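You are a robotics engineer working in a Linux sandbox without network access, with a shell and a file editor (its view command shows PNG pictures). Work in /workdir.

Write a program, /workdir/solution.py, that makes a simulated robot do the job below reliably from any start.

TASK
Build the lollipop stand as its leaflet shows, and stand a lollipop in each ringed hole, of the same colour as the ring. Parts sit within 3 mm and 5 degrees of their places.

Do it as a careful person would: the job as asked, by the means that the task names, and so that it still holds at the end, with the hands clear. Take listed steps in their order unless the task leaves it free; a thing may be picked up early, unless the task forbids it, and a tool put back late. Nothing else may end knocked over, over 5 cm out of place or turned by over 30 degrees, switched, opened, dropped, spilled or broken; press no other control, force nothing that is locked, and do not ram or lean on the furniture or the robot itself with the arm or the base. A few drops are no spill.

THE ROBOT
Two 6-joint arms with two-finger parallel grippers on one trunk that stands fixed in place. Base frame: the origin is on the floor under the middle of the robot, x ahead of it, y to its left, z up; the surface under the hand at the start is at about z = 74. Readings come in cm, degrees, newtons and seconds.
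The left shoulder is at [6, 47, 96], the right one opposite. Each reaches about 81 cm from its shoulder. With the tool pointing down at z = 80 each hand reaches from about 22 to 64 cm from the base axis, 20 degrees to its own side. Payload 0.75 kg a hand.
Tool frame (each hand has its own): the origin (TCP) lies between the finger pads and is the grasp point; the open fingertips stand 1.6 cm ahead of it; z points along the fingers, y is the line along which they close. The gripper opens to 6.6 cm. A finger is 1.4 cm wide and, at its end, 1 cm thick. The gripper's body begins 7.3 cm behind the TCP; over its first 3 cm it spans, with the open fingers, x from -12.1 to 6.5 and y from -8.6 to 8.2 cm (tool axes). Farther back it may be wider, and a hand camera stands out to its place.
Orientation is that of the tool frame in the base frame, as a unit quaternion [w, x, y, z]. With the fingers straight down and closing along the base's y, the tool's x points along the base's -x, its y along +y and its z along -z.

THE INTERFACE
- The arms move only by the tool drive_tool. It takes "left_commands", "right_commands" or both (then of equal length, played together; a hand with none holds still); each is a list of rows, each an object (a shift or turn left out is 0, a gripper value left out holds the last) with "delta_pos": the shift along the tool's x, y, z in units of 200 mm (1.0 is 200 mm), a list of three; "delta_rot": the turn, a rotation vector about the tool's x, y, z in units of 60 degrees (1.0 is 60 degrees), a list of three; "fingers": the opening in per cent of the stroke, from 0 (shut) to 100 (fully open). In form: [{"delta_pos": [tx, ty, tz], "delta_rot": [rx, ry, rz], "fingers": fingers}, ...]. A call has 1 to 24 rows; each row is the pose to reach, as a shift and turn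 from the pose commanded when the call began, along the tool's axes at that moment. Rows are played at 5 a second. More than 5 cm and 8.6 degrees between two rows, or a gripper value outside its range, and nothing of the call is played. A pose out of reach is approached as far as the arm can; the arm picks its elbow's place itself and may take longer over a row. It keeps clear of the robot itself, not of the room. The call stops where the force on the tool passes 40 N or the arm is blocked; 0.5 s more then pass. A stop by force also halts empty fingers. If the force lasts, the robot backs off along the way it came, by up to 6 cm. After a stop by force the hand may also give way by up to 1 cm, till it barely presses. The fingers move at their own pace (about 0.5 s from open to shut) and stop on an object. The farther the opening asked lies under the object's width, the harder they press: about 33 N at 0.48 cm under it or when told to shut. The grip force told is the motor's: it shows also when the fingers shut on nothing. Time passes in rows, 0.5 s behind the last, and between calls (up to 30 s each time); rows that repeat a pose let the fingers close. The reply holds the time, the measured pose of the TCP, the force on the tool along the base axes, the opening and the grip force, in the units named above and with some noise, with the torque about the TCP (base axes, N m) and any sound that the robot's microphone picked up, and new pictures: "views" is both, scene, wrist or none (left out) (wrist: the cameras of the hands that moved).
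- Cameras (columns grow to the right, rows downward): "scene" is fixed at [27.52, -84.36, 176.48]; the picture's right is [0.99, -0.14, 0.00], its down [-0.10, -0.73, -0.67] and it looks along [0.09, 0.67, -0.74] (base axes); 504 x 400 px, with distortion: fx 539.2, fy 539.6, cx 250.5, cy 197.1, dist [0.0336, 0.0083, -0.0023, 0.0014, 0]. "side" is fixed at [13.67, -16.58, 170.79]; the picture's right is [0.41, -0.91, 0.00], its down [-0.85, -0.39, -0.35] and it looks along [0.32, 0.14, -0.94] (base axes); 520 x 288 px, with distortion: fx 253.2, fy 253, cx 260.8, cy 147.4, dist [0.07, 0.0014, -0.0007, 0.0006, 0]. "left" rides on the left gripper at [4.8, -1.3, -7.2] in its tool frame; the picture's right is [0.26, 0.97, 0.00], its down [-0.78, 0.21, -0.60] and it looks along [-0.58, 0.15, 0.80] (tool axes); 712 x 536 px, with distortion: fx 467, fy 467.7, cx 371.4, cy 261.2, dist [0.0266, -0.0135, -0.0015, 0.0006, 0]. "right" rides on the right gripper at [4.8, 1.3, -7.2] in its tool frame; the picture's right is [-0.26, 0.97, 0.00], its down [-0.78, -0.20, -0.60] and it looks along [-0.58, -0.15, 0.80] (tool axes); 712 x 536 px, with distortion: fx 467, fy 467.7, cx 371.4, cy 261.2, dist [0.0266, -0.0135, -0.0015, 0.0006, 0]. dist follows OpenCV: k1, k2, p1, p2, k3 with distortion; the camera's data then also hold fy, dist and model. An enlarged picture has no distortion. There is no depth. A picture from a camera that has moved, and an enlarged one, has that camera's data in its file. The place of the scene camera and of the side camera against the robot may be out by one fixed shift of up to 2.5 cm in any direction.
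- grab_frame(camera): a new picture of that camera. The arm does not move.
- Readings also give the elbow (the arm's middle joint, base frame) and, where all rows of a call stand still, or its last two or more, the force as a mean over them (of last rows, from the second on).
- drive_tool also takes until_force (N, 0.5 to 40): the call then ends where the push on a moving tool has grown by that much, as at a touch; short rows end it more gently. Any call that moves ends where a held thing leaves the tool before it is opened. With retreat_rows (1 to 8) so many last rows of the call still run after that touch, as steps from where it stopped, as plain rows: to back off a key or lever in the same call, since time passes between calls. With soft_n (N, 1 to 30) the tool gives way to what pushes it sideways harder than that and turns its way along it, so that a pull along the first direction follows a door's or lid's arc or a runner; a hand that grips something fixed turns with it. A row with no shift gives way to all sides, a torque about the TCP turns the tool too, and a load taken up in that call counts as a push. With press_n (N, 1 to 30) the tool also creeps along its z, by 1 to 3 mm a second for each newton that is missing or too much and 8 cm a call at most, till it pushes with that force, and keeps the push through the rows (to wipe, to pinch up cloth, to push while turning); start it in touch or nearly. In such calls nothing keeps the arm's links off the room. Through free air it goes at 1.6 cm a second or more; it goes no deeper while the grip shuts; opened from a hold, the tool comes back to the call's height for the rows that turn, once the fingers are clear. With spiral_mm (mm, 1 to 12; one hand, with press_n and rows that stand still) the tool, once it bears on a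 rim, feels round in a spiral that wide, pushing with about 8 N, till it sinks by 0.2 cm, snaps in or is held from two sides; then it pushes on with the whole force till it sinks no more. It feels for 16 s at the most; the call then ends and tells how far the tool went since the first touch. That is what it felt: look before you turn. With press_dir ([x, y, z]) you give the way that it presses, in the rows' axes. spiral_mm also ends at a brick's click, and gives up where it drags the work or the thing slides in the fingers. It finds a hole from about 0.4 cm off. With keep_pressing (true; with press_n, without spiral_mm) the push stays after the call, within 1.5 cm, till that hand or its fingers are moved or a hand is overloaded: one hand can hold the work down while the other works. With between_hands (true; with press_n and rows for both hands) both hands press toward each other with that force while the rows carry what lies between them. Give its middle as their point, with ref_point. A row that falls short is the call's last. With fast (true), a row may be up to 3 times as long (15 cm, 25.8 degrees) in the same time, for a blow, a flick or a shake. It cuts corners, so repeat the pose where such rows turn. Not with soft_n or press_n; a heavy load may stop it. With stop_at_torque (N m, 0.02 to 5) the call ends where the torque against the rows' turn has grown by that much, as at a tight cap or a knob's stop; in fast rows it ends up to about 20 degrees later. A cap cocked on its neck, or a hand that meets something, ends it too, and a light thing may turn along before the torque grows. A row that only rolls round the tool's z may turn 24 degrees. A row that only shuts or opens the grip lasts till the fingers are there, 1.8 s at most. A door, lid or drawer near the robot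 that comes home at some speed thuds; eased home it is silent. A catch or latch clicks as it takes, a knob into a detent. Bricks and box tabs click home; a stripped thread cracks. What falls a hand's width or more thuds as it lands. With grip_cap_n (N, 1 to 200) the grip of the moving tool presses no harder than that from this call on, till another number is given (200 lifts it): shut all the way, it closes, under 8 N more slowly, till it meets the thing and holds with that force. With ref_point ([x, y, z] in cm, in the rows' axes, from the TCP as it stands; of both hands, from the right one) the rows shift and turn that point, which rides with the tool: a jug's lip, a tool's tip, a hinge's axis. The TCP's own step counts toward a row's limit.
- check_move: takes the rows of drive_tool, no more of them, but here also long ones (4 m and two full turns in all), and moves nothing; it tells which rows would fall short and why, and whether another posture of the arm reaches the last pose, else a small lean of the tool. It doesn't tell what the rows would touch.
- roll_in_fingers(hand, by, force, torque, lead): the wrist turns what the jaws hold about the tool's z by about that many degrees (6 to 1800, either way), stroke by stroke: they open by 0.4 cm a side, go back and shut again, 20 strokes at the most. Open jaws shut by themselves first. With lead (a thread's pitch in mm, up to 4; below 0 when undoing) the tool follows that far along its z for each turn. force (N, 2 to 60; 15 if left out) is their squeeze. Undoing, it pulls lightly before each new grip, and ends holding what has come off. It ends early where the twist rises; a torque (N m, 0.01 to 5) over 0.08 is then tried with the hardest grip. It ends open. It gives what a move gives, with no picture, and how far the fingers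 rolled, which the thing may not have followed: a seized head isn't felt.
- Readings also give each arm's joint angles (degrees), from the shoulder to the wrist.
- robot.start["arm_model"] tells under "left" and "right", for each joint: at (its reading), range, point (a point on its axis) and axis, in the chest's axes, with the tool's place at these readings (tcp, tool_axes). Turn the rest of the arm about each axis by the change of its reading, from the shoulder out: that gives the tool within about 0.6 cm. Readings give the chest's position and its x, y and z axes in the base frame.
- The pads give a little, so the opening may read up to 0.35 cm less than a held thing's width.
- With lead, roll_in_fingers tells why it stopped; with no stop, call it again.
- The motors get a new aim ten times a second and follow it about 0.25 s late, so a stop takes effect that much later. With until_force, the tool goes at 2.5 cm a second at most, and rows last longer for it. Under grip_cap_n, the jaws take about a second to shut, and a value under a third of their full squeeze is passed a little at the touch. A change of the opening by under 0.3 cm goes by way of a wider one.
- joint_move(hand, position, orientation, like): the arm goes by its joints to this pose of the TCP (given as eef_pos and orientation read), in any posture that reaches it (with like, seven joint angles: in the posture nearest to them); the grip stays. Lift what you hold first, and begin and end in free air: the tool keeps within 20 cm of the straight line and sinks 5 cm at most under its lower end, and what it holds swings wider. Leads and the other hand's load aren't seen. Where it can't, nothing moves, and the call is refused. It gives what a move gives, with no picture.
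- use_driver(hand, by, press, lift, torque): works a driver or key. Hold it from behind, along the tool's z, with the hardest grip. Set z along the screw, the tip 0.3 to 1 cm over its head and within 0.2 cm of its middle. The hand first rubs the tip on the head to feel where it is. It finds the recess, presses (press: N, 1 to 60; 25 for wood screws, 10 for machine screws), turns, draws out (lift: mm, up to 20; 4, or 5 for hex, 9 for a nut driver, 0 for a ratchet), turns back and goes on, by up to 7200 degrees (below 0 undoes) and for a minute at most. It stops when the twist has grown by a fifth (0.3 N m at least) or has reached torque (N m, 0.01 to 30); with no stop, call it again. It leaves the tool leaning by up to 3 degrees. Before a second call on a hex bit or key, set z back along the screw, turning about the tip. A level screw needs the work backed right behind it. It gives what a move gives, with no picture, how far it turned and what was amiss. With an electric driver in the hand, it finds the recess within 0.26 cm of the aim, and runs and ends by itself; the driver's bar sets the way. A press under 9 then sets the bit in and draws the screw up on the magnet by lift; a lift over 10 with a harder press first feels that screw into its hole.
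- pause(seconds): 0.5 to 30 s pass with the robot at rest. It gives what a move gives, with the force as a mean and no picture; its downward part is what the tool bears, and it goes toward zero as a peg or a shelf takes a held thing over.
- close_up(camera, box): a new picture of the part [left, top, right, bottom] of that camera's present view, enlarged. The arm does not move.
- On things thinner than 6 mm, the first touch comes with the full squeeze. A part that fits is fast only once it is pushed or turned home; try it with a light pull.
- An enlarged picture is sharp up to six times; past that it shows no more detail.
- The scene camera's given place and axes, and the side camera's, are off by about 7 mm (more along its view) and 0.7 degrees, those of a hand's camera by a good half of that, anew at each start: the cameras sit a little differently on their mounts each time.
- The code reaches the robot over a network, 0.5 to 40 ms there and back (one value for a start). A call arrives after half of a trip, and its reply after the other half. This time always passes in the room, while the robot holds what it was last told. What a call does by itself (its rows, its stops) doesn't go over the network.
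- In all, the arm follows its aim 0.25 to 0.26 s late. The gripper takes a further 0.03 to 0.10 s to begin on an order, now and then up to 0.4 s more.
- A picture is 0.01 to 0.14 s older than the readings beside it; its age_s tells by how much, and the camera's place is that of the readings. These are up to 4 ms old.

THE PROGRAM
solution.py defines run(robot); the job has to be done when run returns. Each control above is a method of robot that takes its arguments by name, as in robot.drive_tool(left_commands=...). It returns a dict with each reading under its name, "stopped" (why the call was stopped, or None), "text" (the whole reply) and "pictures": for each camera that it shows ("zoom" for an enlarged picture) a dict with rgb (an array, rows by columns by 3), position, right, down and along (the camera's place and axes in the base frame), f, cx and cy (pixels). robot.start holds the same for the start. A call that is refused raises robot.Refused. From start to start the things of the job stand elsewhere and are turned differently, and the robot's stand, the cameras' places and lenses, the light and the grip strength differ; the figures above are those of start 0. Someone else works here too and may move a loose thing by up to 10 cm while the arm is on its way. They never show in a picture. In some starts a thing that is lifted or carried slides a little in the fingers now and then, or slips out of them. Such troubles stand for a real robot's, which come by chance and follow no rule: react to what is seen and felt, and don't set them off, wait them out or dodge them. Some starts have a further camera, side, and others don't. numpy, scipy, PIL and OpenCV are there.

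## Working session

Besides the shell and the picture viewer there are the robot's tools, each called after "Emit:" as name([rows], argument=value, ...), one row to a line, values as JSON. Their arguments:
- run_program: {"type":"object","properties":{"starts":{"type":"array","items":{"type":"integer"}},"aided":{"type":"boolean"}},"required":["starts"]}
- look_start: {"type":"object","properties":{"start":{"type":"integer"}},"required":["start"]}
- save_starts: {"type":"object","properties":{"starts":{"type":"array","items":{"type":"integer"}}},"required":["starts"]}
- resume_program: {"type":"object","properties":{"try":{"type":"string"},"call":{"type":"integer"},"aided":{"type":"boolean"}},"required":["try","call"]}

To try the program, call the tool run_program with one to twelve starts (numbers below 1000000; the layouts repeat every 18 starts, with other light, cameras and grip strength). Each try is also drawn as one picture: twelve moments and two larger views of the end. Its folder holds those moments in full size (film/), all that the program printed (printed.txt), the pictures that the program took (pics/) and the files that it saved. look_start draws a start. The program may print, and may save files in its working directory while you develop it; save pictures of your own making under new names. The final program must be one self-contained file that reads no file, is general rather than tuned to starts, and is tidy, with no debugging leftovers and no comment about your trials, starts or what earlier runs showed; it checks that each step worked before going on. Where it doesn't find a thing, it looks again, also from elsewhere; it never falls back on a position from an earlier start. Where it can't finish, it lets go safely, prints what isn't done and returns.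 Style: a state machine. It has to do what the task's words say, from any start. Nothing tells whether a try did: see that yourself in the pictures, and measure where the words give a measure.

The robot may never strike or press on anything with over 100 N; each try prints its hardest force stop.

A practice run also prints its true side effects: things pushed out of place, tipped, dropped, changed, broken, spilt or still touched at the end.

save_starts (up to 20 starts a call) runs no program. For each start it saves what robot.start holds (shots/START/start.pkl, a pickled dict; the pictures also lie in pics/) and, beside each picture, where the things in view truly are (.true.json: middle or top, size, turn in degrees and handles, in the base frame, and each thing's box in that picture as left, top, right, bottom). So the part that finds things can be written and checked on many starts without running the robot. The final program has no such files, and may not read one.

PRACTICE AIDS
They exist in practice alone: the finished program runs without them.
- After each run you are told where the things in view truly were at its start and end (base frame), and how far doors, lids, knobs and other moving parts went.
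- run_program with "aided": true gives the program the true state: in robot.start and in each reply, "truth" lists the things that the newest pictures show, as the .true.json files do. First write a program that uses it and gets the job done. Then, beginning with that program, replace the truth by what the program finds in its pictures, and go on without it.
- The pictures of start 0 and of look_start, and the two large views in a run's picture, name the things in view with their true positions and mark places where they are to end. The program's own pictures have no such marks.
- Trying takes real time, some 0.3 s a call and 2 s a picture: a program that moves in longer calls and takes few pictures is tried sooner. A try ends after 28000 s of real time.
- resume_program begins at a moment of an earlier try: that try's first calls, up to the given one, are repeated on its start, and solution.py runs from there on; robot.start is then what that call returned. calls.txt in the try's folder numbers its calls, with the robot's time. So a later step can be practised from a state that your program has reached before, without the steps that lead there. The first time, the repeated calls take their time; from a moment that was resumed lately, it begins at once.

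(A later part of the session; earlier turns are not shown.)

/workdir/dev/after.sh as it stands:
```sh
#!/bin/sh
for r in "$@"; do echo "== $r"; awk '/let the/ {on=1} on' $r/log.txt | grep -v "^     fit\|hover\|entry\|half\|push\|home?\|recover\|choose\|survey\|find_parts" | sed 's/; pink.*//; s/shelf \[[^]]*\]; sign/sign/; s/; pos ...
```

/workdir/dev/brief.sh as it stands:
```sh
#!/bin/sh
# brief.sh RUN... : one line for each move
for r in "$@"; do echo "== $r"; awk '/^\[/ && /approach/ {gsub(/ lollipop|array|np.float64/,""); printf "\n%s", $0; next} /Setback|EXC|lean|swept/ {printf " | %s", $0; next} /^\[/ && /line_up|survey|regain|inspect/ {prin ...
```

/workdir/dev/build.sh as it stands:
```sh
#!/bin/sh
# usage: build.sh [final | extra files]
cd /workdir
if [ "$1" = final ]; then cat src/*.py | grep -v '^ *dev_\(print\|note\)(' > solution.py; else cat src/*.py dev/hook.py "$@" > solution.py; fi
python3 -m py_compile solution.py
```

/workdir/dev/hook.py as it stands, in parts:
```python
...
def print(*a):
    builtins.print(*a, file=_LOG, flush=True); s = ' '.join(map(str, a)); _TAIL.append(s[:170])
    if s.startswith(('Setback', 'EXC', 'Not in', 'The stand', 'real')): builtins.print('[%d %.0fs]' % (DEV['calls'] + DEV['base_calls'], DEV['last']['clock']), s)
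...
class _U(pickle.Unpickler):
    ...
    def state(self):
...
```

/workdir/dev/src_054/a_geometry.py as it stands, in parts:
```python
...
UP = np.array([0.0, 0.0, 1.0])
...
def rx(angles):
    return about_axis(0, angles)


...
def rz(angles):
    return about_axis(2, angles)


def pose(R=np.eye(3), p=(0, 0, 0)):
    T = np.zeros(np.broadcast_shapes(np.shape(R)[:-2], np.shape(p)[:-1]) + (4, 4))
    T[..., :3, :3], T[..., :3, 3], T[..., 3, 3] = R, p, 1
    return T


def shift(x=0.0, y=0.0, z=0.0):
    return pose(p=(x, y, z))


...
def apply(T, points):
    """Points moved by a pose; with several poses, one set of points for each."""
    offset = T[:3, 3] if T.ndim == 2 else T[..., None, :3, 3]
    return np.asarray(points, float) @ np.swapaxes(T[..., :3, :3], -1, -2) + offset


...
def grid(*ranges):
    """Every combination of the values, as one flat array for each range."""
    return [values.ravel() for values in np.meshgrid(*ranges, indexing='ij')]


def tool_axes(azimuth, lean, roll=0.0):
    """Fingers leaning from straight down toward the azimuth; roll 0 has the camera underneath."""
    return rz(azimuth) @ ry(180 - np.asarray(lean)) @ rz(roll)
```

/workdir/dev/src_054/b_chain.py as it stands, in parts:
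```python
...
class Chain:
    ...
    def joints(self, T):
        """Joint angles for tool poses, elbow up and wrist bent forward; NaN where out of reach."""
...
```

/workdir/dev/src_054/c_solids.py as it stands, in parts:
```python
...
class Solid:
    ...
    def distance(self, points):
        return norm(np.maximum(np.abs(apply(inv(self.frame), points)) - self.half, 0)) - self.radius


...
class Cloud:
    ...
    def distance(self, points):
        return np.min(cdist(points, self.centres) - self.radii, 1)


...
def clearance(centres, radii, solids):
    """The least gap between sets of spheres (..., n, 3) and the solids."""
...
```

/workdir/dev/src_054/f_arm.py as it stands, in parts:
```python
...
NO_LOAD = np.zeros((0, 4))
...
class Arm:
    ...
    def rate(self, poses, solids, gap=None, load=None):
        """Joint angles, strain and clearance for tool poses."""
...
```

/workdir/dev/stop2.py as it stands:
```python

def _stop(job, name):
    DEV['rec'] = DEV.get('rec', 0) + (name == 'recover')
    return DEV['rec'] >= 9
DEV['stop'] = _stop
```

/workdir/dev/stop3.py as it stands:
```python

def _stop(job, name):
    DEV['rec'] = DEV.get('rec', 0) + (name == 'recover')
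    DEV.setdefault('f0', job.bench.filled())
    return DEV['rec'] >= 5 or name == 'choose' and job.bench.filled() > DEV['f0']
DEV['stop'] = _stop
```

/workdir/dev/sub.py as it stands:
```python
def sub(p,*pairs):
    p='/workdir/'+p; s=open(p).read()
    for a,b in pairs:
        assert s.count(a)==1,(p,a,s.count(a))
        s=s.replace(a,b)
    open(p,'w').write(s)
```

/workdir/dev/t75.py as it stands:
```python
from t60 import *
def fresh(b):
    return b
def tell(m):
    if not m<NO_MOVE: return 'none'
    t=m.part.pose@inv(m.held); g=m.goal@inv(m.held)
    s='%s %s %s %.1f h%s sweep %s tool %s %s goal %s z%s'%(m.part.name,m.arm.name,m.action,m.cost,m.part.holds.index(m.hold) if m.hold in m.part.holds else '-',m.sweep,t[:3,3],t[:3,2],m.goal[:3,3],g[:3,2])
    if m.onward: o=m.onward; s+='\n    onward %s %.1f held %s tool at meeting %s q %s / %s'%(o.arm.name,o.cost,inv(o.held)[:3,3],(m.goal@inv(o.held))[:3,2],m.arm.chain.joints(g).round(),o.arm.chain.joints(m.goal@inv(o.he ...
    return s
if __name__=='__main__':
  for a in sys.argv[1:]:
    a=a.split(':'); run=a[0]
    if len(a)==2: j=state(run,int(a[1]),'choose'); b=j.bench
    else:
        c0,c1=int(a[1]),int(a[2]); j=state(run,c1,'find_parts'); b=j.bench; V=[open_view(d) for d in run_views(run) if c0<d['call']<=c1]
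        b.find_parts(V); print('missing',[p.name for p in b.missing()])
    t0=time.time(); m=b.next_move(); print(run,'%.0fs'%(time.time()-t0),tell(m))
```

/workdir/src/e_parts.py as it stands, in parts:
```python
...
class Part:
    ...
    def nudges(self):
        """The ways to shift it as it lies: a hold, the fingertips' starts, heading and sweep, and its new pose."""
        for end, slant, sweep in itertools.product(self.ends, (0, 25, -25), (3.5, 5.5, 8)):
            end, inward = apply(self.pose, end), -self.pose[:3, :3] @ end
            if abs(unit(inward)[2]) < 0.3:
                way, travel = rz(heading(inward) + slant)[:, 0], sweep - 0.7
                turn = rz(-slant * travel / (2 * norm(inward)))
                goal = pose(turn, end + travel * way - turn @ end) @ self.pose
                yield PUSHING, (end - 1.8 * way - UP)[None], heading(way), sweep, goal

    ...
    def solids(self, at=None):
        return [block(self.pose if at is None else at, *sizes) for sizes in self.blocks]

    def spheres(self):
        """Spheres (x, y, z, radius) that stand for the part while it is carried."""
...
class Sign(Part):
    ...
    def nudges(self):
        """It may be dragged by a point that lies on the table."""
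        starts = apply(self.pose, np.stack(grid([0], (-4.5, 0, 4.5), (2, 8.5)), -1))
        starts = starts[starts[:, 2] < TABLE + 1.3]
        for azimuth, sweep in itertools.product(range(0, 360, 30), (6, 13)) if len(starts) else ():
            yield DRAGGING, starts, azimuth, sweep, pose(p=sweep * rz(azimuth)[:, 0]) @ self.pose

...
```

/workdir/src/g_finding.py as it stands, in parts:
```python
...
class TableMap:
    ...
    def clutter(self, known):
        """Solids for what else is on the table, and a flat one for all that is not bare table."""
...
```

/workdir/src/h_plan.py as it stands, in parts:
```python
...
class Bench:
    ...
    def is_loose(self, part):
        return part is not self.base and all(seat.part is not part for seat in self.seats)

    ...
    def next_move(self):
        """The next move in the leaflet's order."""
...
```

```bash
cd /workdir/dev; cat > t81.py <<'E'
from t75 import *
j=state('055_start195',133,'choose'); b=j.bench
s=b.clutter[2]; s.frame=shift(z=-0.35)@s.frame; s.half=s.half-[0,0,0.35]; print(s.frame[:3,3],s.half)
part=[p for p in b.posts if b.is_loose(p)][0]; arm=b.arms[0]; solids=b.solids(part); body=part.spheres()
least = min(clearance(apply(part.pose, body[:, :3]), body[:, 3], solids), 0.3) - 0.2
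for hold,starts,az,sweep,goal in part.nudges():
    turn, lean, bank, height = grid((90,-90,0,180), np.arange(-42, 43, 6), hold.banks, (0.3, 0.9))
    way, R = sweep * rz(az)[:, 0], tool_axes(az + turn, lean, 180) @ rx(bank)
    lift = height + np.abs(R[:, 2]) @ (0.7, 0.7, 0.5)
    tools = pose(R, starts + lift[:, None] * UP - 1.1 * R[:, :, 2])
    rooms=np.array([arm.rate(T,solids,0,NO_LOAD)[2] for T in (tools,tools@shift(z=-5),pose(p=way)@tools)])
    i=np.argmax(rooms.min(0)); c,r=arm.spheres(arm.chain.joints(tools[i]),0,NO_LOAD)
    w=[(round(float((s.distance(c)-r).min()),2),n,int(np.argmin(s.distance(c)-r))) for n,s in enumerate(solids)]
    print('%.0f %.1f'%(az,sweep),'goal room %.2f/%.2f'%(clearance(apply(goal, body[:, :3]), body[:, 3], solids),least),rooms[:,i],turn[i],lean[i],bank[i],sorted(w)[:2])
E
python3 t81.py
```

```text
[ 45.58 -53.25  76.65] [13.75  8.5   2.65]
-0 3.5 goal room 0.27/0.09 [0.72 4.1  0.7 ] 90 -42 0 [(0.72, 4, 1), (1.14, 23, 51)]
-0 5.5 goal room 0.25/0.09 [0.71 3.72 0.66] 90 -36 0 [(0.71, 4, 1), (1.67, 1, 2)]
-0 8.0 goal room 0.24/0.09 [0.65 3.6  0.59] 90 -36 -12 [(0.65, 4, 0), (1.7, 1, 2)]
25 3.5 goal room 0.50/0.09 [-0.09  3.58  0.65] 90 -42 24 [(-0.09, 4, 0), (0.08, 23, 51)]
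25 5.5 goal room 0.51/0.09 [-0.09  3.58 -0.08] 90 -42 24 [(-0.09, 4, 0), (0.08, 23, 51)]
25 8.0 goal room -0.11/0.09 [-0.22  2.35 -0.22] -90 24 -12 [(-0.22, 4, 3), (1.67, 1, 0)]
-25 3.5 goal room -0.60/0.09 [ 1.09  4.02 -0.13] -90 30 24 [(1.09, 1, 1), (1.25, 3, 44)]
-25 5.5 goal room -1.05/0.09 [ 0.96  3.01 -0.55] 90 -42 -12 [(0.96, 23, 50), (1.01, 3, 51)]
-25 8.0 goal room -1.05/0.09 [ 1.2   4.   -0.87] 0 24 -24 [(1.2, 4, 3), (1.68, 1, 0)]
180 3.5 goal room 0.31/0.09 [0.35 2.43 0.38] 0 -42 24 [(0.35, 4, 0), (0.97, 3, 19)]
180 5.5 goal room 0.33/0.09 [0.35 2.43 0.39] 0 -42 24 [(0.35, 4, 0), (0.97, 3, 19)]
180 8.0 goal room 0.34/0.09 [0.35 2.43 0.41] 0 -42 24 [(0.35, 4, 0), (0.97, 3, 19)]
-155 3.5 goal room -0.61/0.09 [-0.44  1.59 -0.49] 180 6 -24 [(-0.44, 9, 51), (0.89, 4, 17)]
-155 5.5 goal room -1.05/0.09 [-0.55  1.74 -0.78] -90 -42 -12 [(-0.55, 9, 41), (0.39, 3, 15)]
-155 8.0 goal room -1.05/0.09 [-0.9   0.78 -0.9 ] 90 -18 0 [(-0.9, 4, 15), (1.41, 9, 36)]
155 3.5 goal room 0.57/0.09 [-0.32  1.35  0.59] -90 -18 -24 [(-0.32, 4, 5), (-0.01, 9, 43)]
155 5.5 goal room 0.53/0.09 [-0.44  2.01  0.09] 0 -42 12 [(-0.44, 4, 0), (1.1, 9, 41)]
155 8.0 goal room 0.57/0.09 [-0.44  1.91 -0.5 ] 0 -42 12 [(-0.44, 4, 0), (0.59, 3, 51)]
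```

```bash
cd /workdir/dev; PYTHONPATH=. python3 - <<'E'
from sub import sub
sub('src/e_parts.py',("(0, 25, -25), (3.5, 5.5, 8))","(0, 25, -25), (3.5, 5.5, 8, 12))"))
E
cat > t81.py <<'E'
from t75 import *
j=state('055_start195',133,'choose'); b=j.bench
s=b.clutter[2]; s.frame=shift(z=-0.35)@s.frame; s.half=s.half-[0,0,0.35]
t0=time.time(); print(tell(b.next_move()),time.time()-t0)
E
python3 t81.py; cd ..; python3 dev/resume.py 054_start195:107:choose dev/stop3.py
```

```text
post right nudge 16.4 h- sweep [-10.96   1.99  -4.46] tool [ 50.1  -42.97  76.47] [ 0.37 -0.41 -0.83] goal [ 32.41 -43.36  75.25] z[ 0.37 -0.41 -0.83] 2.6864898204803467
resumes at 054_start195 (107, 'choose')
```

Emit:
resume_program(try="054_start195", call=107)

```text
start 195: the program ran to its end; ended at 486 s after 82 calls; force stops 0; side effects: none; picture: runs/057_start195/film.png
truly, at the start (base frame, cm): stand post middle [43.8, -29.1, 79.5], turned -82.0 degrees; stand post middle [44.8, -36.1, 79.5], turned -82.0 degrees; stand shelf middle [34.1, -18.8, 74.9], turned 77.0 degrees; lollipop sign middle [53.5, -31.3, 80.7], turned -82.0 degrees; purple lollipop middle [52.9, 22.9, 74.9], turned 115.0 degrees; blue lollipop middle [33.2, 0.9, 74.9], turned -27.0 degrees; pink lollipop middle [34.8, 22.6, 74.9], turned -105.0 degrees; red lollipop middle [41.3, 23.3, 74.9], turned 76.0 degrees; yellow lollipop middle [58.3, -12.0, 74.9], turned 144.0 degrees; green lollipop middle [65.3, 17.8, 74.9], turned 142.0 degrees; orange lollipop middle [30.7, 20.6, 74.9], turned -93.0 degrees; brown lollipop middle [43.4, 9.7, 78.8], turned -129.0 degrees; stand base middle [46.8, -8.5, 75.3], turned -90.0 degrees; lollipop holder middle [46.8, 13.0, 75.0], turned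 -90.0 degrees; parts holder middle [48.8, -32.0, 75.0], turned -82.0 degrees; folded orange t-shirt middle [47.0, 39.5, 77.1], turned -89.0 degrees
truly, at the end (base frame, cm): stand post middle [50.3, 0.1, 80.1], turned 27.0 degrees; stand post middle [50.3, -17.1, 80.1], turned -16.0 degrees; stand shelf middle [34.1, -18.8, 74.9], turned 77.0 degrees; lollipop sign middle [53.4, -31.3, 80.7], turned -81.0 degrees; purple lollipop middle [52.9, 22.9, 74.9], turned 115.0 degrees; blue lollipop middle [33.2, 0.9, 74.9], turned -27.0 degrees; pink lollipop middle [34.8, 22.6, 74.9], turned -105.0 degrees; red lollipop middle [41.3, 23.3, 74.9], turned 76.0 degrees; yellow lollipop middle [34.4, -34.0, 74.9], turned 76.0 degrees; green lollipop middle [30.9, 8.0, 74.9], turned -15.0 degrees; orange lollipop middle [30.7, 20.6, 74.9], turned -93.0 degrees; stand base middle [46.8, -8.5, 75.3], turned -90.0 degrees; lollipop leaflet middle [73.2, -8.5, 87.3], turned -90.0 degrees; parts holder middle [48.6, -32.0, 75.0], turned -81.0 degrees; brown lollipop middle [43.4, 9.7, 78.8], turned -129.0 degrees; lollipop holder middle [46.8, 13.0, 75.0], turned -90.0 degrees
[114 285s] Setback: no part that is next in turn can be reached.
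filled 2
[189 486s] real 182 s, cpu 33 s
```

```bash
cd /workdir; cat runs/057_start195/log.txt | grep -v "hover\|entry\|half\|push\|home\|  fit" | sed 's/; pink.*//' | cut -c1-200 | head -50
```

```text
[109 269s] choose 
[109 269s] approach ('post', 'right', 13.7, array([37.15,  0.19]), 'h3')
[114 285s] choose 
Setback: no part that is next in turn can be reached.
[114 285s] recover 
[114 285s] survey 
[131 328s] find_parts 
    shelf [ 34.  -18.6  75.9]; sign [ 53.2 -31.   76.4]; post [ 43.7 -43.4  75.2]
[131 328s] choose 
[131 328s] approach ('post', 'right', 16.3, array([ 32.38, -43.39]), 'nudge[-11.    2.   -4.5]')
[135 357s] nudge 
     miss [ 0.01  0.03 -0.08] F [-1.6, -0.3, 1.1]
     swept [-10.82   1.85  -4.47] F [2.5, -0.6, -0.2]
[139 365s] survey 
[156 406s] find_parts 
    shelf [ 34.  -18.7  75.9]; sign [ 53.2 -31.1  76.3]; post [ 32.8 -43.6  75. ]
[156 406s] choose 
[156 406s] approach ('post', 'right', 13.3, array([37.04,  0.13]), 'h3')
[159 426s] grasp 
     miss [-0.06 -0.06 -0.06] F [-1.7, 1.8, 8.4]
     gap 0.87
[162 430s] carry 
[163 434s] lay_down 
[164 436s] release 
[167 441s] choose 
[167 441s] approach ('post', 'right', 2.0, 'seat', 'h0')
[169 445s] grasp 
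     miss [ 0.23 -0.05  0.39] F [0.3, 0.6, 0.9]
     gap 1.82
[173 451s] carry 
[174 457s] line_up 
[180 475s] insert 
[185 480s] release 
[188 486s] check 
[189 486s] choose 
[189 486s] finish 
real 182 s, cpu 33 s
```

```bash
cd /workdir; dev/build.sh dev/stop2.py
```

```text
(no output)
```

Emit:
run_program(starts=[138,139,140,141,142,143,144,146,198,199])

```text
start 138: the program ran to its end; ended at 762 s after 326 calls; force stops 0; side effects: none; picture: runs/058_start138/film.png
truly, at the start (base frame, cm): stand post middle [41.1, -16.9, 79.5], turned -123.0 degrees; stand post middle [37.3, -22.8, 79.5], turned -123.0 degrees; stand shelf middle [31.6, 0.0, 74.9], turned -94.0 degrees; lollipop sign middle [47.0, -24.8, 80.7], turned -123.0 degrees; purple lollipop middle [31.5, 21.5, 74.9], turned -142.0 degrees; blue lollipop middle [57.0, 33.1, 74.9], turned -50.0 degrees; pink lollipop middle [34.6, 31.4, 74.9], turned -77.0 degrees; red lollipop middle [42.4, 33.1, 74.9], turned 72.0 degrees; yellow lollipop middle [69.1, 29.4, 74.9], turned 118.0 degrees; green lollipop middle [57.7, -1.5, 74.9], turned -142.0 degrees; orange lollipop middle [31.0, 15.5, 74.9], turned -138.0 degrees; brown lollipop middle [43.4, 19.7, 78.8], turned -129.0 degrees; lollipop holder middle [46.8, 23.0, 75.0], turned -90.0 degrees; folded orange t-shirt middle [47.0, 49.5, 77.1], turned -89.0 degrees; stand base middle [46.8, 1.5, 75.3], turned -90.0 degrees; folded orange t-shirt middle [47.3, 50.0, 75.0], turned -91.0 degrees
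truly, at the end (base frame, cm): stand post middle [50.3, -7.1, 80.1], turned -37.0 degrees; stand post middle [50.3, 10.1, 80.1], turned -52.0 degrees; stand shelf middle [50.3, 1.5, 84.5], turned -90.0 degrees; lollipop sign middle [51.9, 1.4, 90.1], turned -90.0 degrees; purple lollipop middle [49.5, 6.5, 88.4], turned 73.0 degrees; blue lollipop middle [49.1, 1.4, 88.4], turned 90.0 degrees; pink lollipop middle [49.4, -3.5, 88.4], turned 92.0 degrees; red lollipop middle [43.2, 9.1, 79.2], turned 58.0 degrees; yellow lollipop middle [43.1, 4.0, 79.2], turned 79.0 degrees; green lollipop middle [42.9, -1.0, 79.2], turned 79.0 degrees; orange lollipop middle [43.3, -6.1, 79.2], turned 64.0 degrees; folded orange t-shirt middle [47.0, 49.5, 77.1], turned -89.0 degrees; green toffee middle [38.5, -53.1, 75.2], turned -106.0 degrees; green toffee middle [37.1, -48.1, 75.2], turned 77.0 degrees; purple toffee middle [37.0, -43.0, 75.2], turned 172.0 degrees; purple toffee middle [44.9, -48.9, 75.2], turned 134.0 degrees
[112 264s] Setback: the left arm stopped (stopped in row 5 (left hand): the held thing left the tool; the commanded pose is now the measured one).
[326 762s] The stand is built and filled.
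filled 11
[326 762s] real 702 s, cpu 60 s

start 139: the program ran to its end; ended at 810 s after 338 calls; force stops 0; side effects: none; picture: runs/058_start139/film.png
truly, at the start (base frame, cm): stand post middle [33.6, -30.5, 79.5], turned -70.0 degrees; stand post middle [36.0, -37.1, 79.5], turned -70.0 degrees; stand shelf middle [35.3, -4.7, 74.9], turned -94.0 degrees; lollipop sign middle [43.5, -30.7, 80.7], turned -70.0 degrees; purple lollipop middle [60.1, 7.2, 75.3], turned -59.0 degrees; blue lollipop middle [36.5, 23.0, 74.9], turned 81.0 degrees; pink lollipop middle [30.9, 13.3, 74.9], turned -12.0 degrees; red lollipop middle [46.6, 24.4, 74.9], turned -19.0 degrees; yellow lollipop middle [64.4, 17.5, 74.9], turned 104.0 degrees; green lollipop middle [63.5, 26.7, 74.9], turned 164.0 degrees; orange lollipop middle [30.6, 24.2, 74.9], turned 40.0 degrees; brown lollipop middle [43.4, 9.7, 78.8], turned -129.0 degrees; lollipop holder middle [46.8, 13.0, 75.0], turned -90.0 degrees; stand base middle [46.8, -8.5, 75.3], turned -90.0 degrees; parts holder middle [39.0, -32.3, 75.0], turned -70.0 degrees; folded orange t-shirt middle [47.0, 39.5, 77.1], turned -89.0 degrees
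truly, at the end (base frame, cm): stand post middle [50.3, -17.1, 80.1], turned 25.0 degrees; stand post middle [50.3, 0.1, 80.1], turned 45.0 degrees; stand shelf middle [50.3, -8.5, 84.5], turned -90.0 degrees; lollipop sign middle [51.6, -8.4, 90.1], turned -90.0 degrees; purple lollipop middle [49.4, -3.5, 88.4], turned 79.0 degrees; blue lollipop middle [49.2, -8.4, 88.4], turned 73.0 degrees; pink lollipop middle [49.8, -13.3, 88.4], turned 92.0 degrees; red lollipop middle [43.0, -0.8, 79.2], turned 70.0 degrees; yellow lollipop middle [43.3, -5.9, 79.2], turned 79.0 degrees; green lollipop middle [43.3, -10.9, 79.2], turned 82.0 degrees; orange lollipop middle [43.2, -16.1, 79.2], turned 56.0 degrees; purple toffee middle [37.0, -53.0, 75.2], turned 172.0 degrees; green toffee middle [38.5, -47.5, 75.2], turned -89.0 degrees; green toffee middle [37.1, -58.1, 75.2], turned 77.0 degrees; green toffee middle [44.5, -53.7, 75.2], turned -96.0 degrees; folded orange t-shirt middle [46.6, 39.3, 77.1], turned -90.0 degrees
[338 810s] The stand is built and filled.
filled 11
[338 810s] real 691 s, cpu 54 s

start 140: the program ran to its end; ended at 792 s after 330 calls; force stops 0; side effects: none; picture: runs/058_start140/film.png
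truly, at the start (base frame, cm): stand post middle [40.3, -27.0, 79.5], turned -109.0 degrees; stand post middle [37.9, -33.6, 79.5], turned -109.0 degrees; stand shelf middle [30.3, -9.5, 74.9], turned -90.0 degrees; lollipop sign middle [47.8, -33.3, 80.7], turned -109.0 degrees; purple lollipop middle [46.8, 20.4, 74.9], turned 113.0 degrees; blue lollipop middle [37.1, -3.1, 74.9], turned -24.0 degrees; pink lollipop middle [58.6, 0.1, 74.9], turned -175.0 degrees; red lollipop middle [71.6, 18.6, 74.9], turned -158.0 degrees; yellow lollipop middle [42.9, 24.1, 74.9], turned -92.0 degrees; green lollipop middle [30.7, 9.8, 74.9], turned 178.0 degrees; orange lollipop middle [58.4, -4.6, 74.9], turned 71.0 degrees; brown lollipop middle [43.4, 9.7, 78.8], turned -129.0 degrees; lollipop holder middle [46.8, 13.0, 75.0], turned -90.0 degrees; stand base middle [46.8, -8.5, 75.3], turned -90.0 degrees; folded orange t-shirt middle [47.0, 39.5, 77.1], turned -89.0 degrees; parts holder middle [43.4, -31.7, 75.0], turned -109.0 degrees
truly, at the end (base frame, cm): stand post middle [50.3, 0.1, 80.1], turned -50.0 degrees; stand post middle [50.3, -17.1, 80.1], turned 81.0 degrees; stand shelf middle [50.3, -8.4, 84.5], turned -90.0 degrees; lollipop sign middle [51.6, -8.4, 90.1], turned -90.0 degrees; purple lollipop middle [49.3, -3.1, 88.4], turned 123.0 degrees; blue lollipop middle [49.1, -8.5, 88.4], turned 92.0 degrees; pink lollipop middle [49.7, -13.7, 88.4], turned 12.0 degrees; red lollipop middle [43.3, -1.0, 79.2], turned 101.0 degrees; yellow lollipop middle [43.3, -6.0, 79.2], turned 58.0 degrees; green lollipop middle [43.2, -10.8, 79.2], turned 58.0 degrees; orange lollipop middle [43.2, -15.8, 79.2], turned 90.0 degrees; purple toffee middle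 [37.0, -53.0, 75.2], turned 172.0 degrees; green toffee middle [38.5, -47.5, 75.2], turned -89.0 degrees; green toffee middle [37.1, -58.1, 75.2], turned 77.0 degrees; green toffee middle [44.5, -53.7, 75.2], turned -96.0 degrees; purple toffee middle [46.4, -49.0, 75.2], turned -11.0 degrees
[330 792s] The stand is built and filled.
filled 11
[330 792s] real 674 s, cpu 50 s

start 141: the program ran to its end; ended at 765 s after 321 calls; force stops 0; side effects: none; picture: runs/058_start141/film.png
truly, at the start (base frame, cm): stand post middle [43.8, -29.1, 79.5], turned -82.0 degrees; stand post middle [44.8, -36.1, 79.5], turned -82.0 degrees; stand shelf middle [34.1, -18.8, 74.9], turned 77.0 degrees; lollipop sign middle [53.5, -31.3, 80.7], turned -82.0 degrees; purple lollipop middle [52.9, 22.9, 74.9], turned 115.0 degrees; blue lollipop middle [33.2, 0.9, 74.9], turned -27.0 degrees; pink lollipop middle [34.8, 22.6, 74.9], turned -105.0 degrees; red lollipop middle [41.3, 23.3, 74.9], turned 76.0 degrees; yellow lollipop middle [58.3, -12.0, 74.9], turned 144.0 degrees; green lollipop middle [65.3, 17.8, 74.9], turned 142.0 degrees; orange lollipop middle [30.7, 20.6, 74.9], turned -93.0 degrees; brown lollipop middle [43.4, 9.7, 78.8], turned -129.0 degrees; lollipop holder middle [46.8, 13.0, 75.0], turned -90.0 degrees; stand base middle [46.8, -8.5, 75.3], turned -90.0 degrees; folded orange t-shirt middle [47.0, 39.5, 77.1], turned -89.0 degrees; folded orange t-shirt middle [47.3, 39.9, 75.0], turned -91.0 degrees
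truly, at the end (base frame, cm): stand post middle [50.3, 0.1, 80.1], turned -132.0 degrees; stand post middle [50.3, -17.1, 80.1], turned -53.0 degrees; stand shelf middle [50.3, -8.5, 84.5], turned -90.0 degrees; lollipop sign middle [52.0, -8.5, 90.1], turned -90.0 degrees; purple lollipop middle [49.5, -3.5, 88.4], turned 79.0 degrees; blue lollipop middle [49.4, -8.6, 88.4], turned 95.0 degrees; pink lollipop middle [49.7, -13.2, 88.4], turned 90.0 degrees; red lollipop middle [42.9, -0.9, 79.2], turned 83.0 degrees; yellow lollipop middle [43.2, -5.9, 79.2], turned 80.0 degrees; green lollipop middle [43.3, -11.1, 79.2], turned 57.0 degrees; orange lollipop middle [43.2, -15.9, 79.2], turned 50.0 degrees; purple toffee middle [37.0, -53.0, 75.2], turned 172.0 degrees; green toffee middle [38.5, -47.5, 75.2], turned -89.0 degrees; green toffee middle [37.1, -58.1, 75.2], turned 77.0 degrees; green toffee middle [44.5, -53.7, 75.2], turned -96.0 degrees; purple toffee middle [46.4, -49.0, 75.2], turned -11.0 degrees
[321 765s] The stand is built and filled.
filled 11
[321 765s] real 645 s, cpu 49 s

start 142: the program ran to its end; ended at 799 s after 335 calls; force stops 0; side effects: none; picture: runs/058_start142/film.png
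truly, at the start (base frame, cm): stand post middle [42.8, -26.9, 79.5], turned -98.0 degrees; stand post middle [41.9, -33.9, 79.5], turned -98.0 degrees; stand shelf middle [32.8, -11.0, 74.9], turned -96.0 degrees; lollipop sign middle [51.5, -31.7, 80.7], turned -98.0 degrees; purple lollipop middle [59.2, -6.9, 75.0], turned -90.0 degrees; blue lollipop middle [31.3, 21.2, 74.9], turned -45.0 degrees; pink lollipop middle [45.3, 24.4, 74.9], turned -160.0 degrees; red lollipop middle [31.4, 7.2, 74.9], turned -33.0 degrees; yellow lollipop middle [52.6, 24.2, 74.9], turned -146.0 degrees; green lollipop middle [58.7, -16.2, 74.9], turned 162.0 degrees; orange lollipop middle [66.0, 22.7, 74.9], turned -142.0 degrees; stand base middle [46.8, -8.5, 75.3], turned -90.0 degrees; brown lollipop middle [43.4, 9.7, 78.8], turned -129.0 degrees; parts holder middle [46.8, -31.0, 75.0], turned -98.0 degrees; lollipop holder middle [46.8, 13.0, 75.0], turned -90.0 degrees; lollipop leaflet middle [73.2, -8.5, 87.3], turned -90.0 degrees
truly, at the end (base frame, cm): stand post middle [50.3, 0.1, 80.1], turned 1.0 degrees; stand post middle [50.3, -17.1, 80.1], turned 31.0 degrees; stand shelf middle [50.3, -8.5, 84.5], turned -90.0 degrees; lollipop sign middle [51.8, -8.5, 90.1], turned -90.0 degrees; purple lollipop middle [49.8, -3.5, 88.4], turned 29.0 degrees; blue lollipop middle [49.1, -8.4, 88.4], turned 69.0 degrees; pink lollipop middle [49.8, -13.7, 88.4], turned 79.0 degrees; red lollipop middle [42.9, -1.1, 79.2], turned 101.0 degrees; yellow lollipop middle [43.2, -6.2, 79.2], turned 53.0 degrees; green lollipop middle [42.8, -11.0, 79.2], turned 94.0 degrees; orange lollipop middle [43.1, -15.8, 79.2], turned 32.0 degrees; folded orange t-shirt middle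 [47.0, 39.5, 77.1], turned -89.0 degrees; purple toffee middle [44.9, -58.9, 75.2], turned 134.0 degrees; low sweet bin middle [45.8, -61.0, 76.5], turned -90.0 degrees; folded orange t-shirt middle [47.3, 39.9, 75.0], turned -91.0 degrees; green toffee middle [46.8, -63.8, 75.2], turned 93.0 degrees
[193 460s] Setback: the purple lollipop has slipped out of the fingers.
[335 799s] The stand is built and filled.
filled 11
[335 799s] real 714 s, cpu 56 s

start 143: the program ran to its end; ended at 1088 s after 451 calls; force stops 0; side effects: none; picture: runs/058_start143/film.png
truly, at the start (base frame, cm): stand post middle [45.3, -26.0, 79.5], turned -91.0 degrees; stand post middle [45.2, -33.0, 79.5], turned -91.0 degrees; stand shelf middle [32.3, -9.8, 74.9], turned -97.0 degrees; lollipop sign middle [54.5, -29.6, 80.7], turned -91.0 degrees; purple lollipop middle [68.1, 22.9, 74.9], turned 35.0 degrees; blue lollipop middle [43.1, 23.4, 74.9], turned -116.0 degrees; pink lollipop middle [57.0, -7.3, 74.9], turned 158.0 degrees; red lollipop middle [43.4, 24.9, 75.2], turned -160.0 degrees; yellow lollipop middle [34.1, 24.5, 74.9], turned -107.0 degrees; green lollipop middle [57.2, -13.0, 74.9], turned -39.0 degrees; orange lollipop middle [54.3, 8.4, 74.9], turned 165.0 degrees; brown lollipop middle [38.0, 8.8, 78.8], turned -129.0 degrees; stand base middle [46.8, -8.5, 75.3], turned -90.0 degrees; lollipop holder middle [41.4, 12.0, 75.0], turned -90.0 degrees; parts holder middle [49.8, -29.5, 75.0], turned -91.0 degrees; folded orange t-shirt middle [47.0, 39.5, 77.1], turned -89.0 degrees
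truly, at the end (base frame, cm): stand post middle [50.3, 0.1, 80.1], turned -12.0 degrees; stand post middle [50.3, -17.1, 80.1], turned 60.0 degrees; stand shelf middle [50.3, -8.5, 84.5], turned -90.0 degrees; lollipop sign middle [51.8, -8.4, 90.1], turned -90.0 degrees; purple lollipop middle [49.2, -3.3, 88.4], turned 77.0 degrees; blue lollipop middle [49.2, -8.7, 88.4], turned 87.0 degrees; pink lollipop middle [49.3, -13.8, 88.4], turned 88.0 degrees; red lollipop middle [43.0, -0.9, 79.2], turned 152.0 degrees; yellow lollipop middle [43.2, -6.0, 79.2], turned 72.0 degrees; green lollipop middle [43.2, -11.0, 79.2], turned 121.0 degrees; orange lollipop middle [42.8, -16.0, 79.2], turned 168.0 degrees; purple toffee middle [37.0, -53.0, 75.2], turned 172.0 degrees; green toffee middle [38.5, -47.5, 75.2], turned -89.0 degrees; green toffee middle [37.1, -58.1, 75.2], turned 77.0 degrees; green toffee middle [44.5, -53.7, 75.2], turned -96.0 degrees; purple toffee middle [46.4, -49.0, 75.2], turned -11.0 degrees
[240 569s] Setback: the orange lollipop is not where it was.
[264 628s] Setback: the orange lollipop is not where it was.
[356 839s] Setback: the orange lollipop is not where it was.
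[380 901s] Setback: the orange lollipop is not where it was.
[451 1088s] The stand is built and filled.
filled 11
[451 1088s] real 913 s, cpu 93 s

start 144: the program ran to its end; ended at 766 s after 315 calls; force stops 0; side effects: none; picture: runs/058_start144/film.png
truly, at the start (base frame, cm): stand post middle [49.1, -21.3, 79.5], turned -83.0 degrees; stand post middle [49.9, -28.3, 79.5], turned -83.0 degrees; stand shelf middle [37.3, -27.2, 74.9], turned -76.0 degrees; lollipop sign middle [58.7, -23.7, 80.7], turned -83.0 degrees; purple lollipop middle [50.0, 28.0, 74.9], turned -96.0 degrees; blue lollipop middle [36.4, 24.6, 74.9], turned -91.0 degrees; pink lollipop middle [66.7, 29.2, 74.9], turned -139.0 degrees; red lollipop middle [37.8, 27.6, 74.9], turned 121.0 degrees; yellow lollipop middle [66.1, 21.8, 74.9], turned -108.0 degrees; green lollipop middle [54.9, 34.6, 74.9], turned -76.0 degrees; orange lollipop middle [31.9, 11.4, 74.9], turned 176.0 degrees; brown lollipop middle [43.4, 14.7, 78.8], turned -129.0 degrees; lollipop holder middle [46.8, 18.0, 75.0], turned -90.0 degrees; stand base middle [46.8, -3.5, 75.3], turned -90.0 degrees; folded orange t-shirt middle [47.0, 44.5, 77.1], turned -89.0 degrees; folded orange t-shirt middle [47.3, 44.9, 75.0], turned -91.0 degrees
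truly, at the end (base frame, cm): stand post middle [50.3, -12.1, 80.1], turned -33.0 degrees; stand post middle [50.3, 5.1, 80.1], turned -102.0 degrees; stand shelf middle [50.2, -3.5, 84.5], turned -90.0 degrees; lollipop sign middle [51.5, -3.4, 90.1], turned -90.0 degrees; purple lollipop middle [49.1, 1.6, 88.4], turned 93.0 degrees; blue lollipop middle [49.2, -3.2, 88.4], turned 89.0 degrees; pink lollipop middle [49.3, -8.8, 88.4], turned 71.0 degrees; red lollipop middle [43.0, 4.0, 79.2], turned 79.0 degrees; yellow lollipop middle [43.2, -1.2, 79.2], turned 67.0 degrees; green lollipop middle [43.1, -6.1, 79.2], turned -49.0 degrees; orange lollipop middle [43.3, -10.9, 79.2], turned 88.0 degrees; green toffee middle [37.1, -53.1, 75.2], turned 77.0 degrees; purple toffee middle [37.0, -48.0, 75.2], turned 172.0 degrees; green toffee middle [38.5, -58.1, 75.2], turned -106.0 degrees; folded orange t-shirt middle [47.0, 44.7, 77.1], turned -89.0 degrees; green toffee middle [44.5, -48.7, 75.2], turned -96.0 degrees
[315 766s] The stand is built and filled.
filled 11
[315 766s] real 667 s, cpu 51 s

start 146: the program ran to its end; ended at 803 s after 331 calls; force stops 0; side effects: none; picture: runs/058_start146/film.png
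truly, at the start (base frame, cm): stand post middle [48.7, -29.5, 79.5], turned -94.0 degrees; stand post middle [48.1, -36.5, 79.5], turned -94.0 degrees; stand shelf middle [34.3, -15.3, 74.9], turned 89.0 degrees; lollipop sign middle [57.6, -33.7, 80.7], turned -94.0 degrees; purple lollipop middle [28.7, 18.9, 74.7], turned 70.0 degrees; blue lollipop middle [46.6, 23.1, 74.9], turned -115.0 degrees; pink lollipop middle [60.7, 13.5, 74.9], turned 175.0 degrees; red lollipop middle [65.6, 23.6, 74.9], turned 12.0 degrees; yellow lollipop middle [33.5, 24.6, 74.9], turned 87.0 degrees; green lollipop middle [59.5, -2.8, 74.9], turned -148.0 degrees; orange lollipop middle [30.8, 5.9, 74.9], turned 178.0 degrees; brown lollipop middle [43.4, 9.7, 78.8], turned -129.0 degrees; stand base middle [46.8, -8.5, 75.3], turned -90.0 degrees; lollipop holder middle [46.8, 13.0, 75.0], turned -90.0 degrees; folded orange t-shirt middle [47.0, 39.5, 77.1], turned -89.0 degrees; parts holder middle [52.9, -33.4, 75.0], turned -94.0 degrees
truly, at the end (base frame, cm): stand post middle [50.3, -17.1, 80.1], turned -175.0 degrees; stand post middle [50.3, 0.1, 80.1], turned -101.0 degrees; stand shelf middle [50.3, -8.4, 84.5], turned -90.0 degrees; lollipop sign middle [51.9, -8.4, 90.1], turned -90.0 degrees; purple lollipop middle [49.5, -3.4, 88.4], turned 79.0 degrees; blue lollipop middle [49.7, -8.7, 88.4], turned 71.0 degrees; pink lollipop middle [49.8, -13.4, 88.4], turned 128.0 degrees; red lollipop middle [43.2, -0.8, 79.2], turned 91.0 degrees; yellow lollipop middle [43.3, -6.1, 79.2], turned 58.0 degrees; green lollipop middle [42.9, -11.0, 79.2], turned 58.0 degrees; orange lollipop middle [42.9, -15.8, 79.2], turned 47.0 degrees; purple toffee middle [37.0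, -53.0, 75.2], turned 172.0 degrees; green toffee middle [38.5, -47.5, 75.2], turned -89.0 degrees; green toffee middle [37.1, -58.1, 75.2], turned 77.0 degrees; folded orange t-shirt middle [47.0, 39.5, 77.1], turned -89.0 degrees; green toffee middle [44.5, -53.7, 75.2], turned -96.0 degrees
[331 803s] The stand is built and filled.
filled 11
[331 803s] real 671 s, cpu 58 s

start 198: the program ran to its end; ended at 745 s after 310 calls; force stops 0; side effects: none; picture: runs/058_start198/film.png
truly, at the start (base frame, cm): stand post middle [49.1, -21.3, 79.5], turned -83.0 degrees; stand post middle [49.9, -28.3, 79.5], turned -83.0 degrees; stand shelf middle [37.3, -27.2, 74.9], turned -76.0 degrees; lollipop sign middle [58.7, -23.7, 80.7], turned -83.0 degrees; purple lollipop middle [50.0, 28.0, 74.9], turned -96.0 degrees; blue lollipop middle [36.4, 24.6, 74.9], turned -91.0 degrees; pink lollipop middle [66.7, 29.2, 74.9], turned -139.0 degrees; red lollipop middle [37.8, 27.6, 74.9], turned 121.0 degrees; yellow lollipop middle [66.1, 21.8, 74.9], turned -108.0 degrees; green lollipop middle [54.9, 34.6, 74.9], turned -76.0 degrees; orange lollipop middle [31.9, 11.4, 74.9], turned 176.0 degrees; green toffee middle [37.3, -69.0, 75.2], turned 99.0 degrees; purple toffee middle [36.5, -62.7, 75.2], turned 168.0 degrees; purple toffee middle [45.3, -67.7, 75.2], turned -83.0 degrees; green toffee middle [38.5, -58.1, 75.2], turned -106.0 degrees; green toffee middle [45.6, -62.4, 75.2], turned -87.0 degrees
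truly, at the end (base frame, cm): stand post middle [50.3, -12.1, 80.1], turned -133.0 degrees; stand post middle [50.3, 5.1, 80.1], turned -78.0 degrees; stand shelf middle [50.3, -3.4, 84.5], turned -90.0 degrees; lollipop sign middle [51.6, -3.5, 90.1], turned -90.0 degrees; purple lollipop middle [49.2, 1.8, 88.4], turned 89.0 degrees; blue lollipop middle [49.2, -3.7, 88.4], turned 78.0 degrees; pink lollipop middle [49.7, -8.7, 88.4], turned 68.0 degrees; red lollipop middle [43.3, 3.8, 79.2], turned 59.0 degrees; yellow lollipop middle [43.3, -1.2, 79.2], turned 52.0 degrees; green lollipop middle [43.1, -5.8, 79.2], turned -28.0 degrees; orange lollipop middle [43.3, -10.9, 79.2], turned 151.0 degrees; green toffee middle [37.1, -53.1, 75.2], turned 77.0 degrees; purple toffee middle [37.0, -48.0, 75.2], turned 172.0 degrees; green toffee middle [38.5, -58.1, 75.2], turned -106.0 degrees; folded orange t-shirt middle [47.0, 44.6, 77.1], turned -88.0 degrees; green toffee middle [44.5, -48.7, 75.2], turned -96.0 degrees
[310 745s] The stand is built and filled.
filled 11
[310 745s] real 645 s, cpu 53 s

start 199: the program ran to its end; ended at 753 s after 315 calls; force stops 0; side effects: none; picture: runs/058_start199/film.png
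truly, at the start (base frame, cm): stand post middle [36.7, -20.5, 79.5], turned -76.0 degrees; stand post middle [38.4, -27.3, 79.5], turned -76.0 degrees; stand shelf middle [35.2, -0.7, 74.9], turned -89.0 degrees; lollipop sign middle [46.5, -21.7, 80.7], turned -76.0 degrees; purple lollipop middle [57.9, -11.2, 74.9], turned -27.0 degrees; blue lollipop middle [38.0, 32.1, 74.9], turned -123.0 degrees; pink lollipop middle [49.8, 33.7, 74.9], turned -108.0 degrees; red lollipop middle [64.0, 30.8, 74.9], turned -22.0 degrees; yellow lollipop middle [55.3, 13.6, 74.9], turned 75.0 degrees; green lollipop middle [32.4, 14.5, 74.9], turned -135.0 degrees; orange lollipop middle [32.8, 22.9, 76.0], turned -88.0 degrees; brown lollipop middle [43.4, 19.7, 78.8], turned -129.0 degrees; parts holder middle [41.9, -22.8, 75.0], turned -76.0 degrees; stand base middle [46.8, 1.5, 75.3], turned -90.0 degrees; lollipop holder middle [46.8, 23.0, 75.0], turned -90.0 degrees; green toffee middle [38.5, -37.5, 75.2], turned -89.0 degrees
truly, at the end (base frame, cm): stand post middle [50.3, -7.1, 80.1], turned -146.0 degrees; stand post middle [50.3, 10.1, 80.1], turned -96.0 degrees; stand shelf middle [50.3, 1.5, 84.5], turned -90.0 degrees; lollipop sign middle [51.9, 1.6, 90.1], turned -90.0 degrees; purple lollipop middle [49.2, 6.3, 88.4], turned 101.0 degrees; blue lollipop middle [49.1, 1.6, 88.4], turned 90.0 degrees; pink lollipop middle [49.6, -3.8, 88.4], turned 61.0 degrees; red lollipop middle [42.9, 9.0, 79.2], turned -27.0 degrees; yellow lollipop middle [43.3, 3.9, 79.2], turned 72.0 degrees; green lollipop middle [42.8, -1.0, 79.2], turned 79.0 degrees; orange lollipop middle [42.9, -5.8, 79.2], turned -120.0 degrees; green toffee middle [37.1, -48.1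, 75.2], turned 77.0 degrees; green toffee middle [38.5, -53.1, 75.2], turned -106.0 degrees; folded orange t-shirt middle [47.0, 49.5, 77.1], turned -89.0 degrees; purple toffee middle [37.0, -43.0, 75.2], turned 172.0 degrees; purple toffee middle [36.5, -57.7, 75.2], turned 168.0 degrees
[315 753s] The stand is built and filled.
filled 11
[315 753s] real 678 s, cpu 51 s
```

```bash
cd /workdir && dev/brief.sh 058_start143 | head -100; wc -l src/*
```

```text
== 058_start143

[34 85s] approach ('pink', 'right', 7.8, ([ 32.61, -24.64]), 'h0')
[46 122s] approach ('purple', 'left', 8.6, ([54.96, 25.43]), 'h0')
[58 148s] approach ('green', 'right', 9.9, ([ 32.64, -32.14]), 'h3')
[70 179s] approach ('orange', 'left', 6.5, ([57.89, 13.28]), 'nudge[ 0. -3.5 0. ]') | swept [ 0.2 -3.55 -0.32] F [-4.5, 3.0, 2.9]
[76 196s] approach ('post', 'right', 0.6, 'seat', 'h0') line_up
[99 248s] approach ('post', 'right', 0.6, 'seat', 'h0') line_up
[123 302s] approach ('shelf', 'right', 1.0, 'seat', 'h0') line_up
[147 353s] approach ('sign', 'right', 0.6, 'seat', 'h0') line_up
[168 399s] approach ('pink', 'right', 0.5, 'seat', 'h0') line_up
[187 441s] approach ('blue', 'left', 7.0, ([35.05, -4.63]), 'h0')
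[199 469s] approach ('blue', 'right', 0.5, 'seat', 'h0') line_up
[216 511s] approach ('purple', 'left', 0.7, 'seat', 'h0') line_up
[235 553s] approach ('orange', 'left', 7.1, ([35.06, -7.13]), 'h0') | Setback: the orange lollipop is not where it was. survey
[259 611s] approach ('orange', 'right', 0.7, 'seat', 'h0') | Setback: the orange lollipop is not where it was. survey
[283 666s] approach ('green', 'right', 0.6, 'seat', 'h0') line_up
[301 710s] approach ('yellow', 'left', 1.4, 'seat', 'h0') line_up
[320 754s] approach ('red', 'left', 6.4, ([30.01, 2.81]), 'h0')
[331 784s] approach ('red', 'left', 0.7, 'seat', 'h0') line_up
[347 816s] approach ('orange', 'left', 6.5, ([58.47, 11.96]), 'nudge[-0. 3.5 0. ]') | swept [-0.24 3.32 -0.38] F [-4.3, 2.8, 2.9]
[353 834s] approach ('orange', 'left', 8.0, ([30.01, 2.81]), 'h0') | Setback: the orange lollipop is not where it was. survey
[377 887s] approach ('orange', 'left', 8.0, ([ 32.53, -17.16]), 'h0') | Setback: the orange lollipop is not where it was. survey
[401 949s] approach ('orange', 'left', 9.6, ([32.55, -7.13]), 'h0')
[412 977s] approach ('orange', 'right', 0.6, 'seat', 'h0') line_up inspect | lean [np.float64(-3.280146171860693)]
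[436 1040s] approach ('sign', 'right', 0.2, ([52.09, -8.21]), 'straighten[0. 2. 0.]') inspect | lean [np.float64(-3.280146171860693), np.float64(0.11012424783194774)]

   137 src/a_geometry.py
    48 src/b_chain.py
    71 src/c_solids.py
   268 src/d_vision.py
   388 src/e_parts.py
   287 src/f_arm.py
   303 src/g_finding.py
   406 src/h_plan.py
   594 src/k_job.py
  2502 total
```

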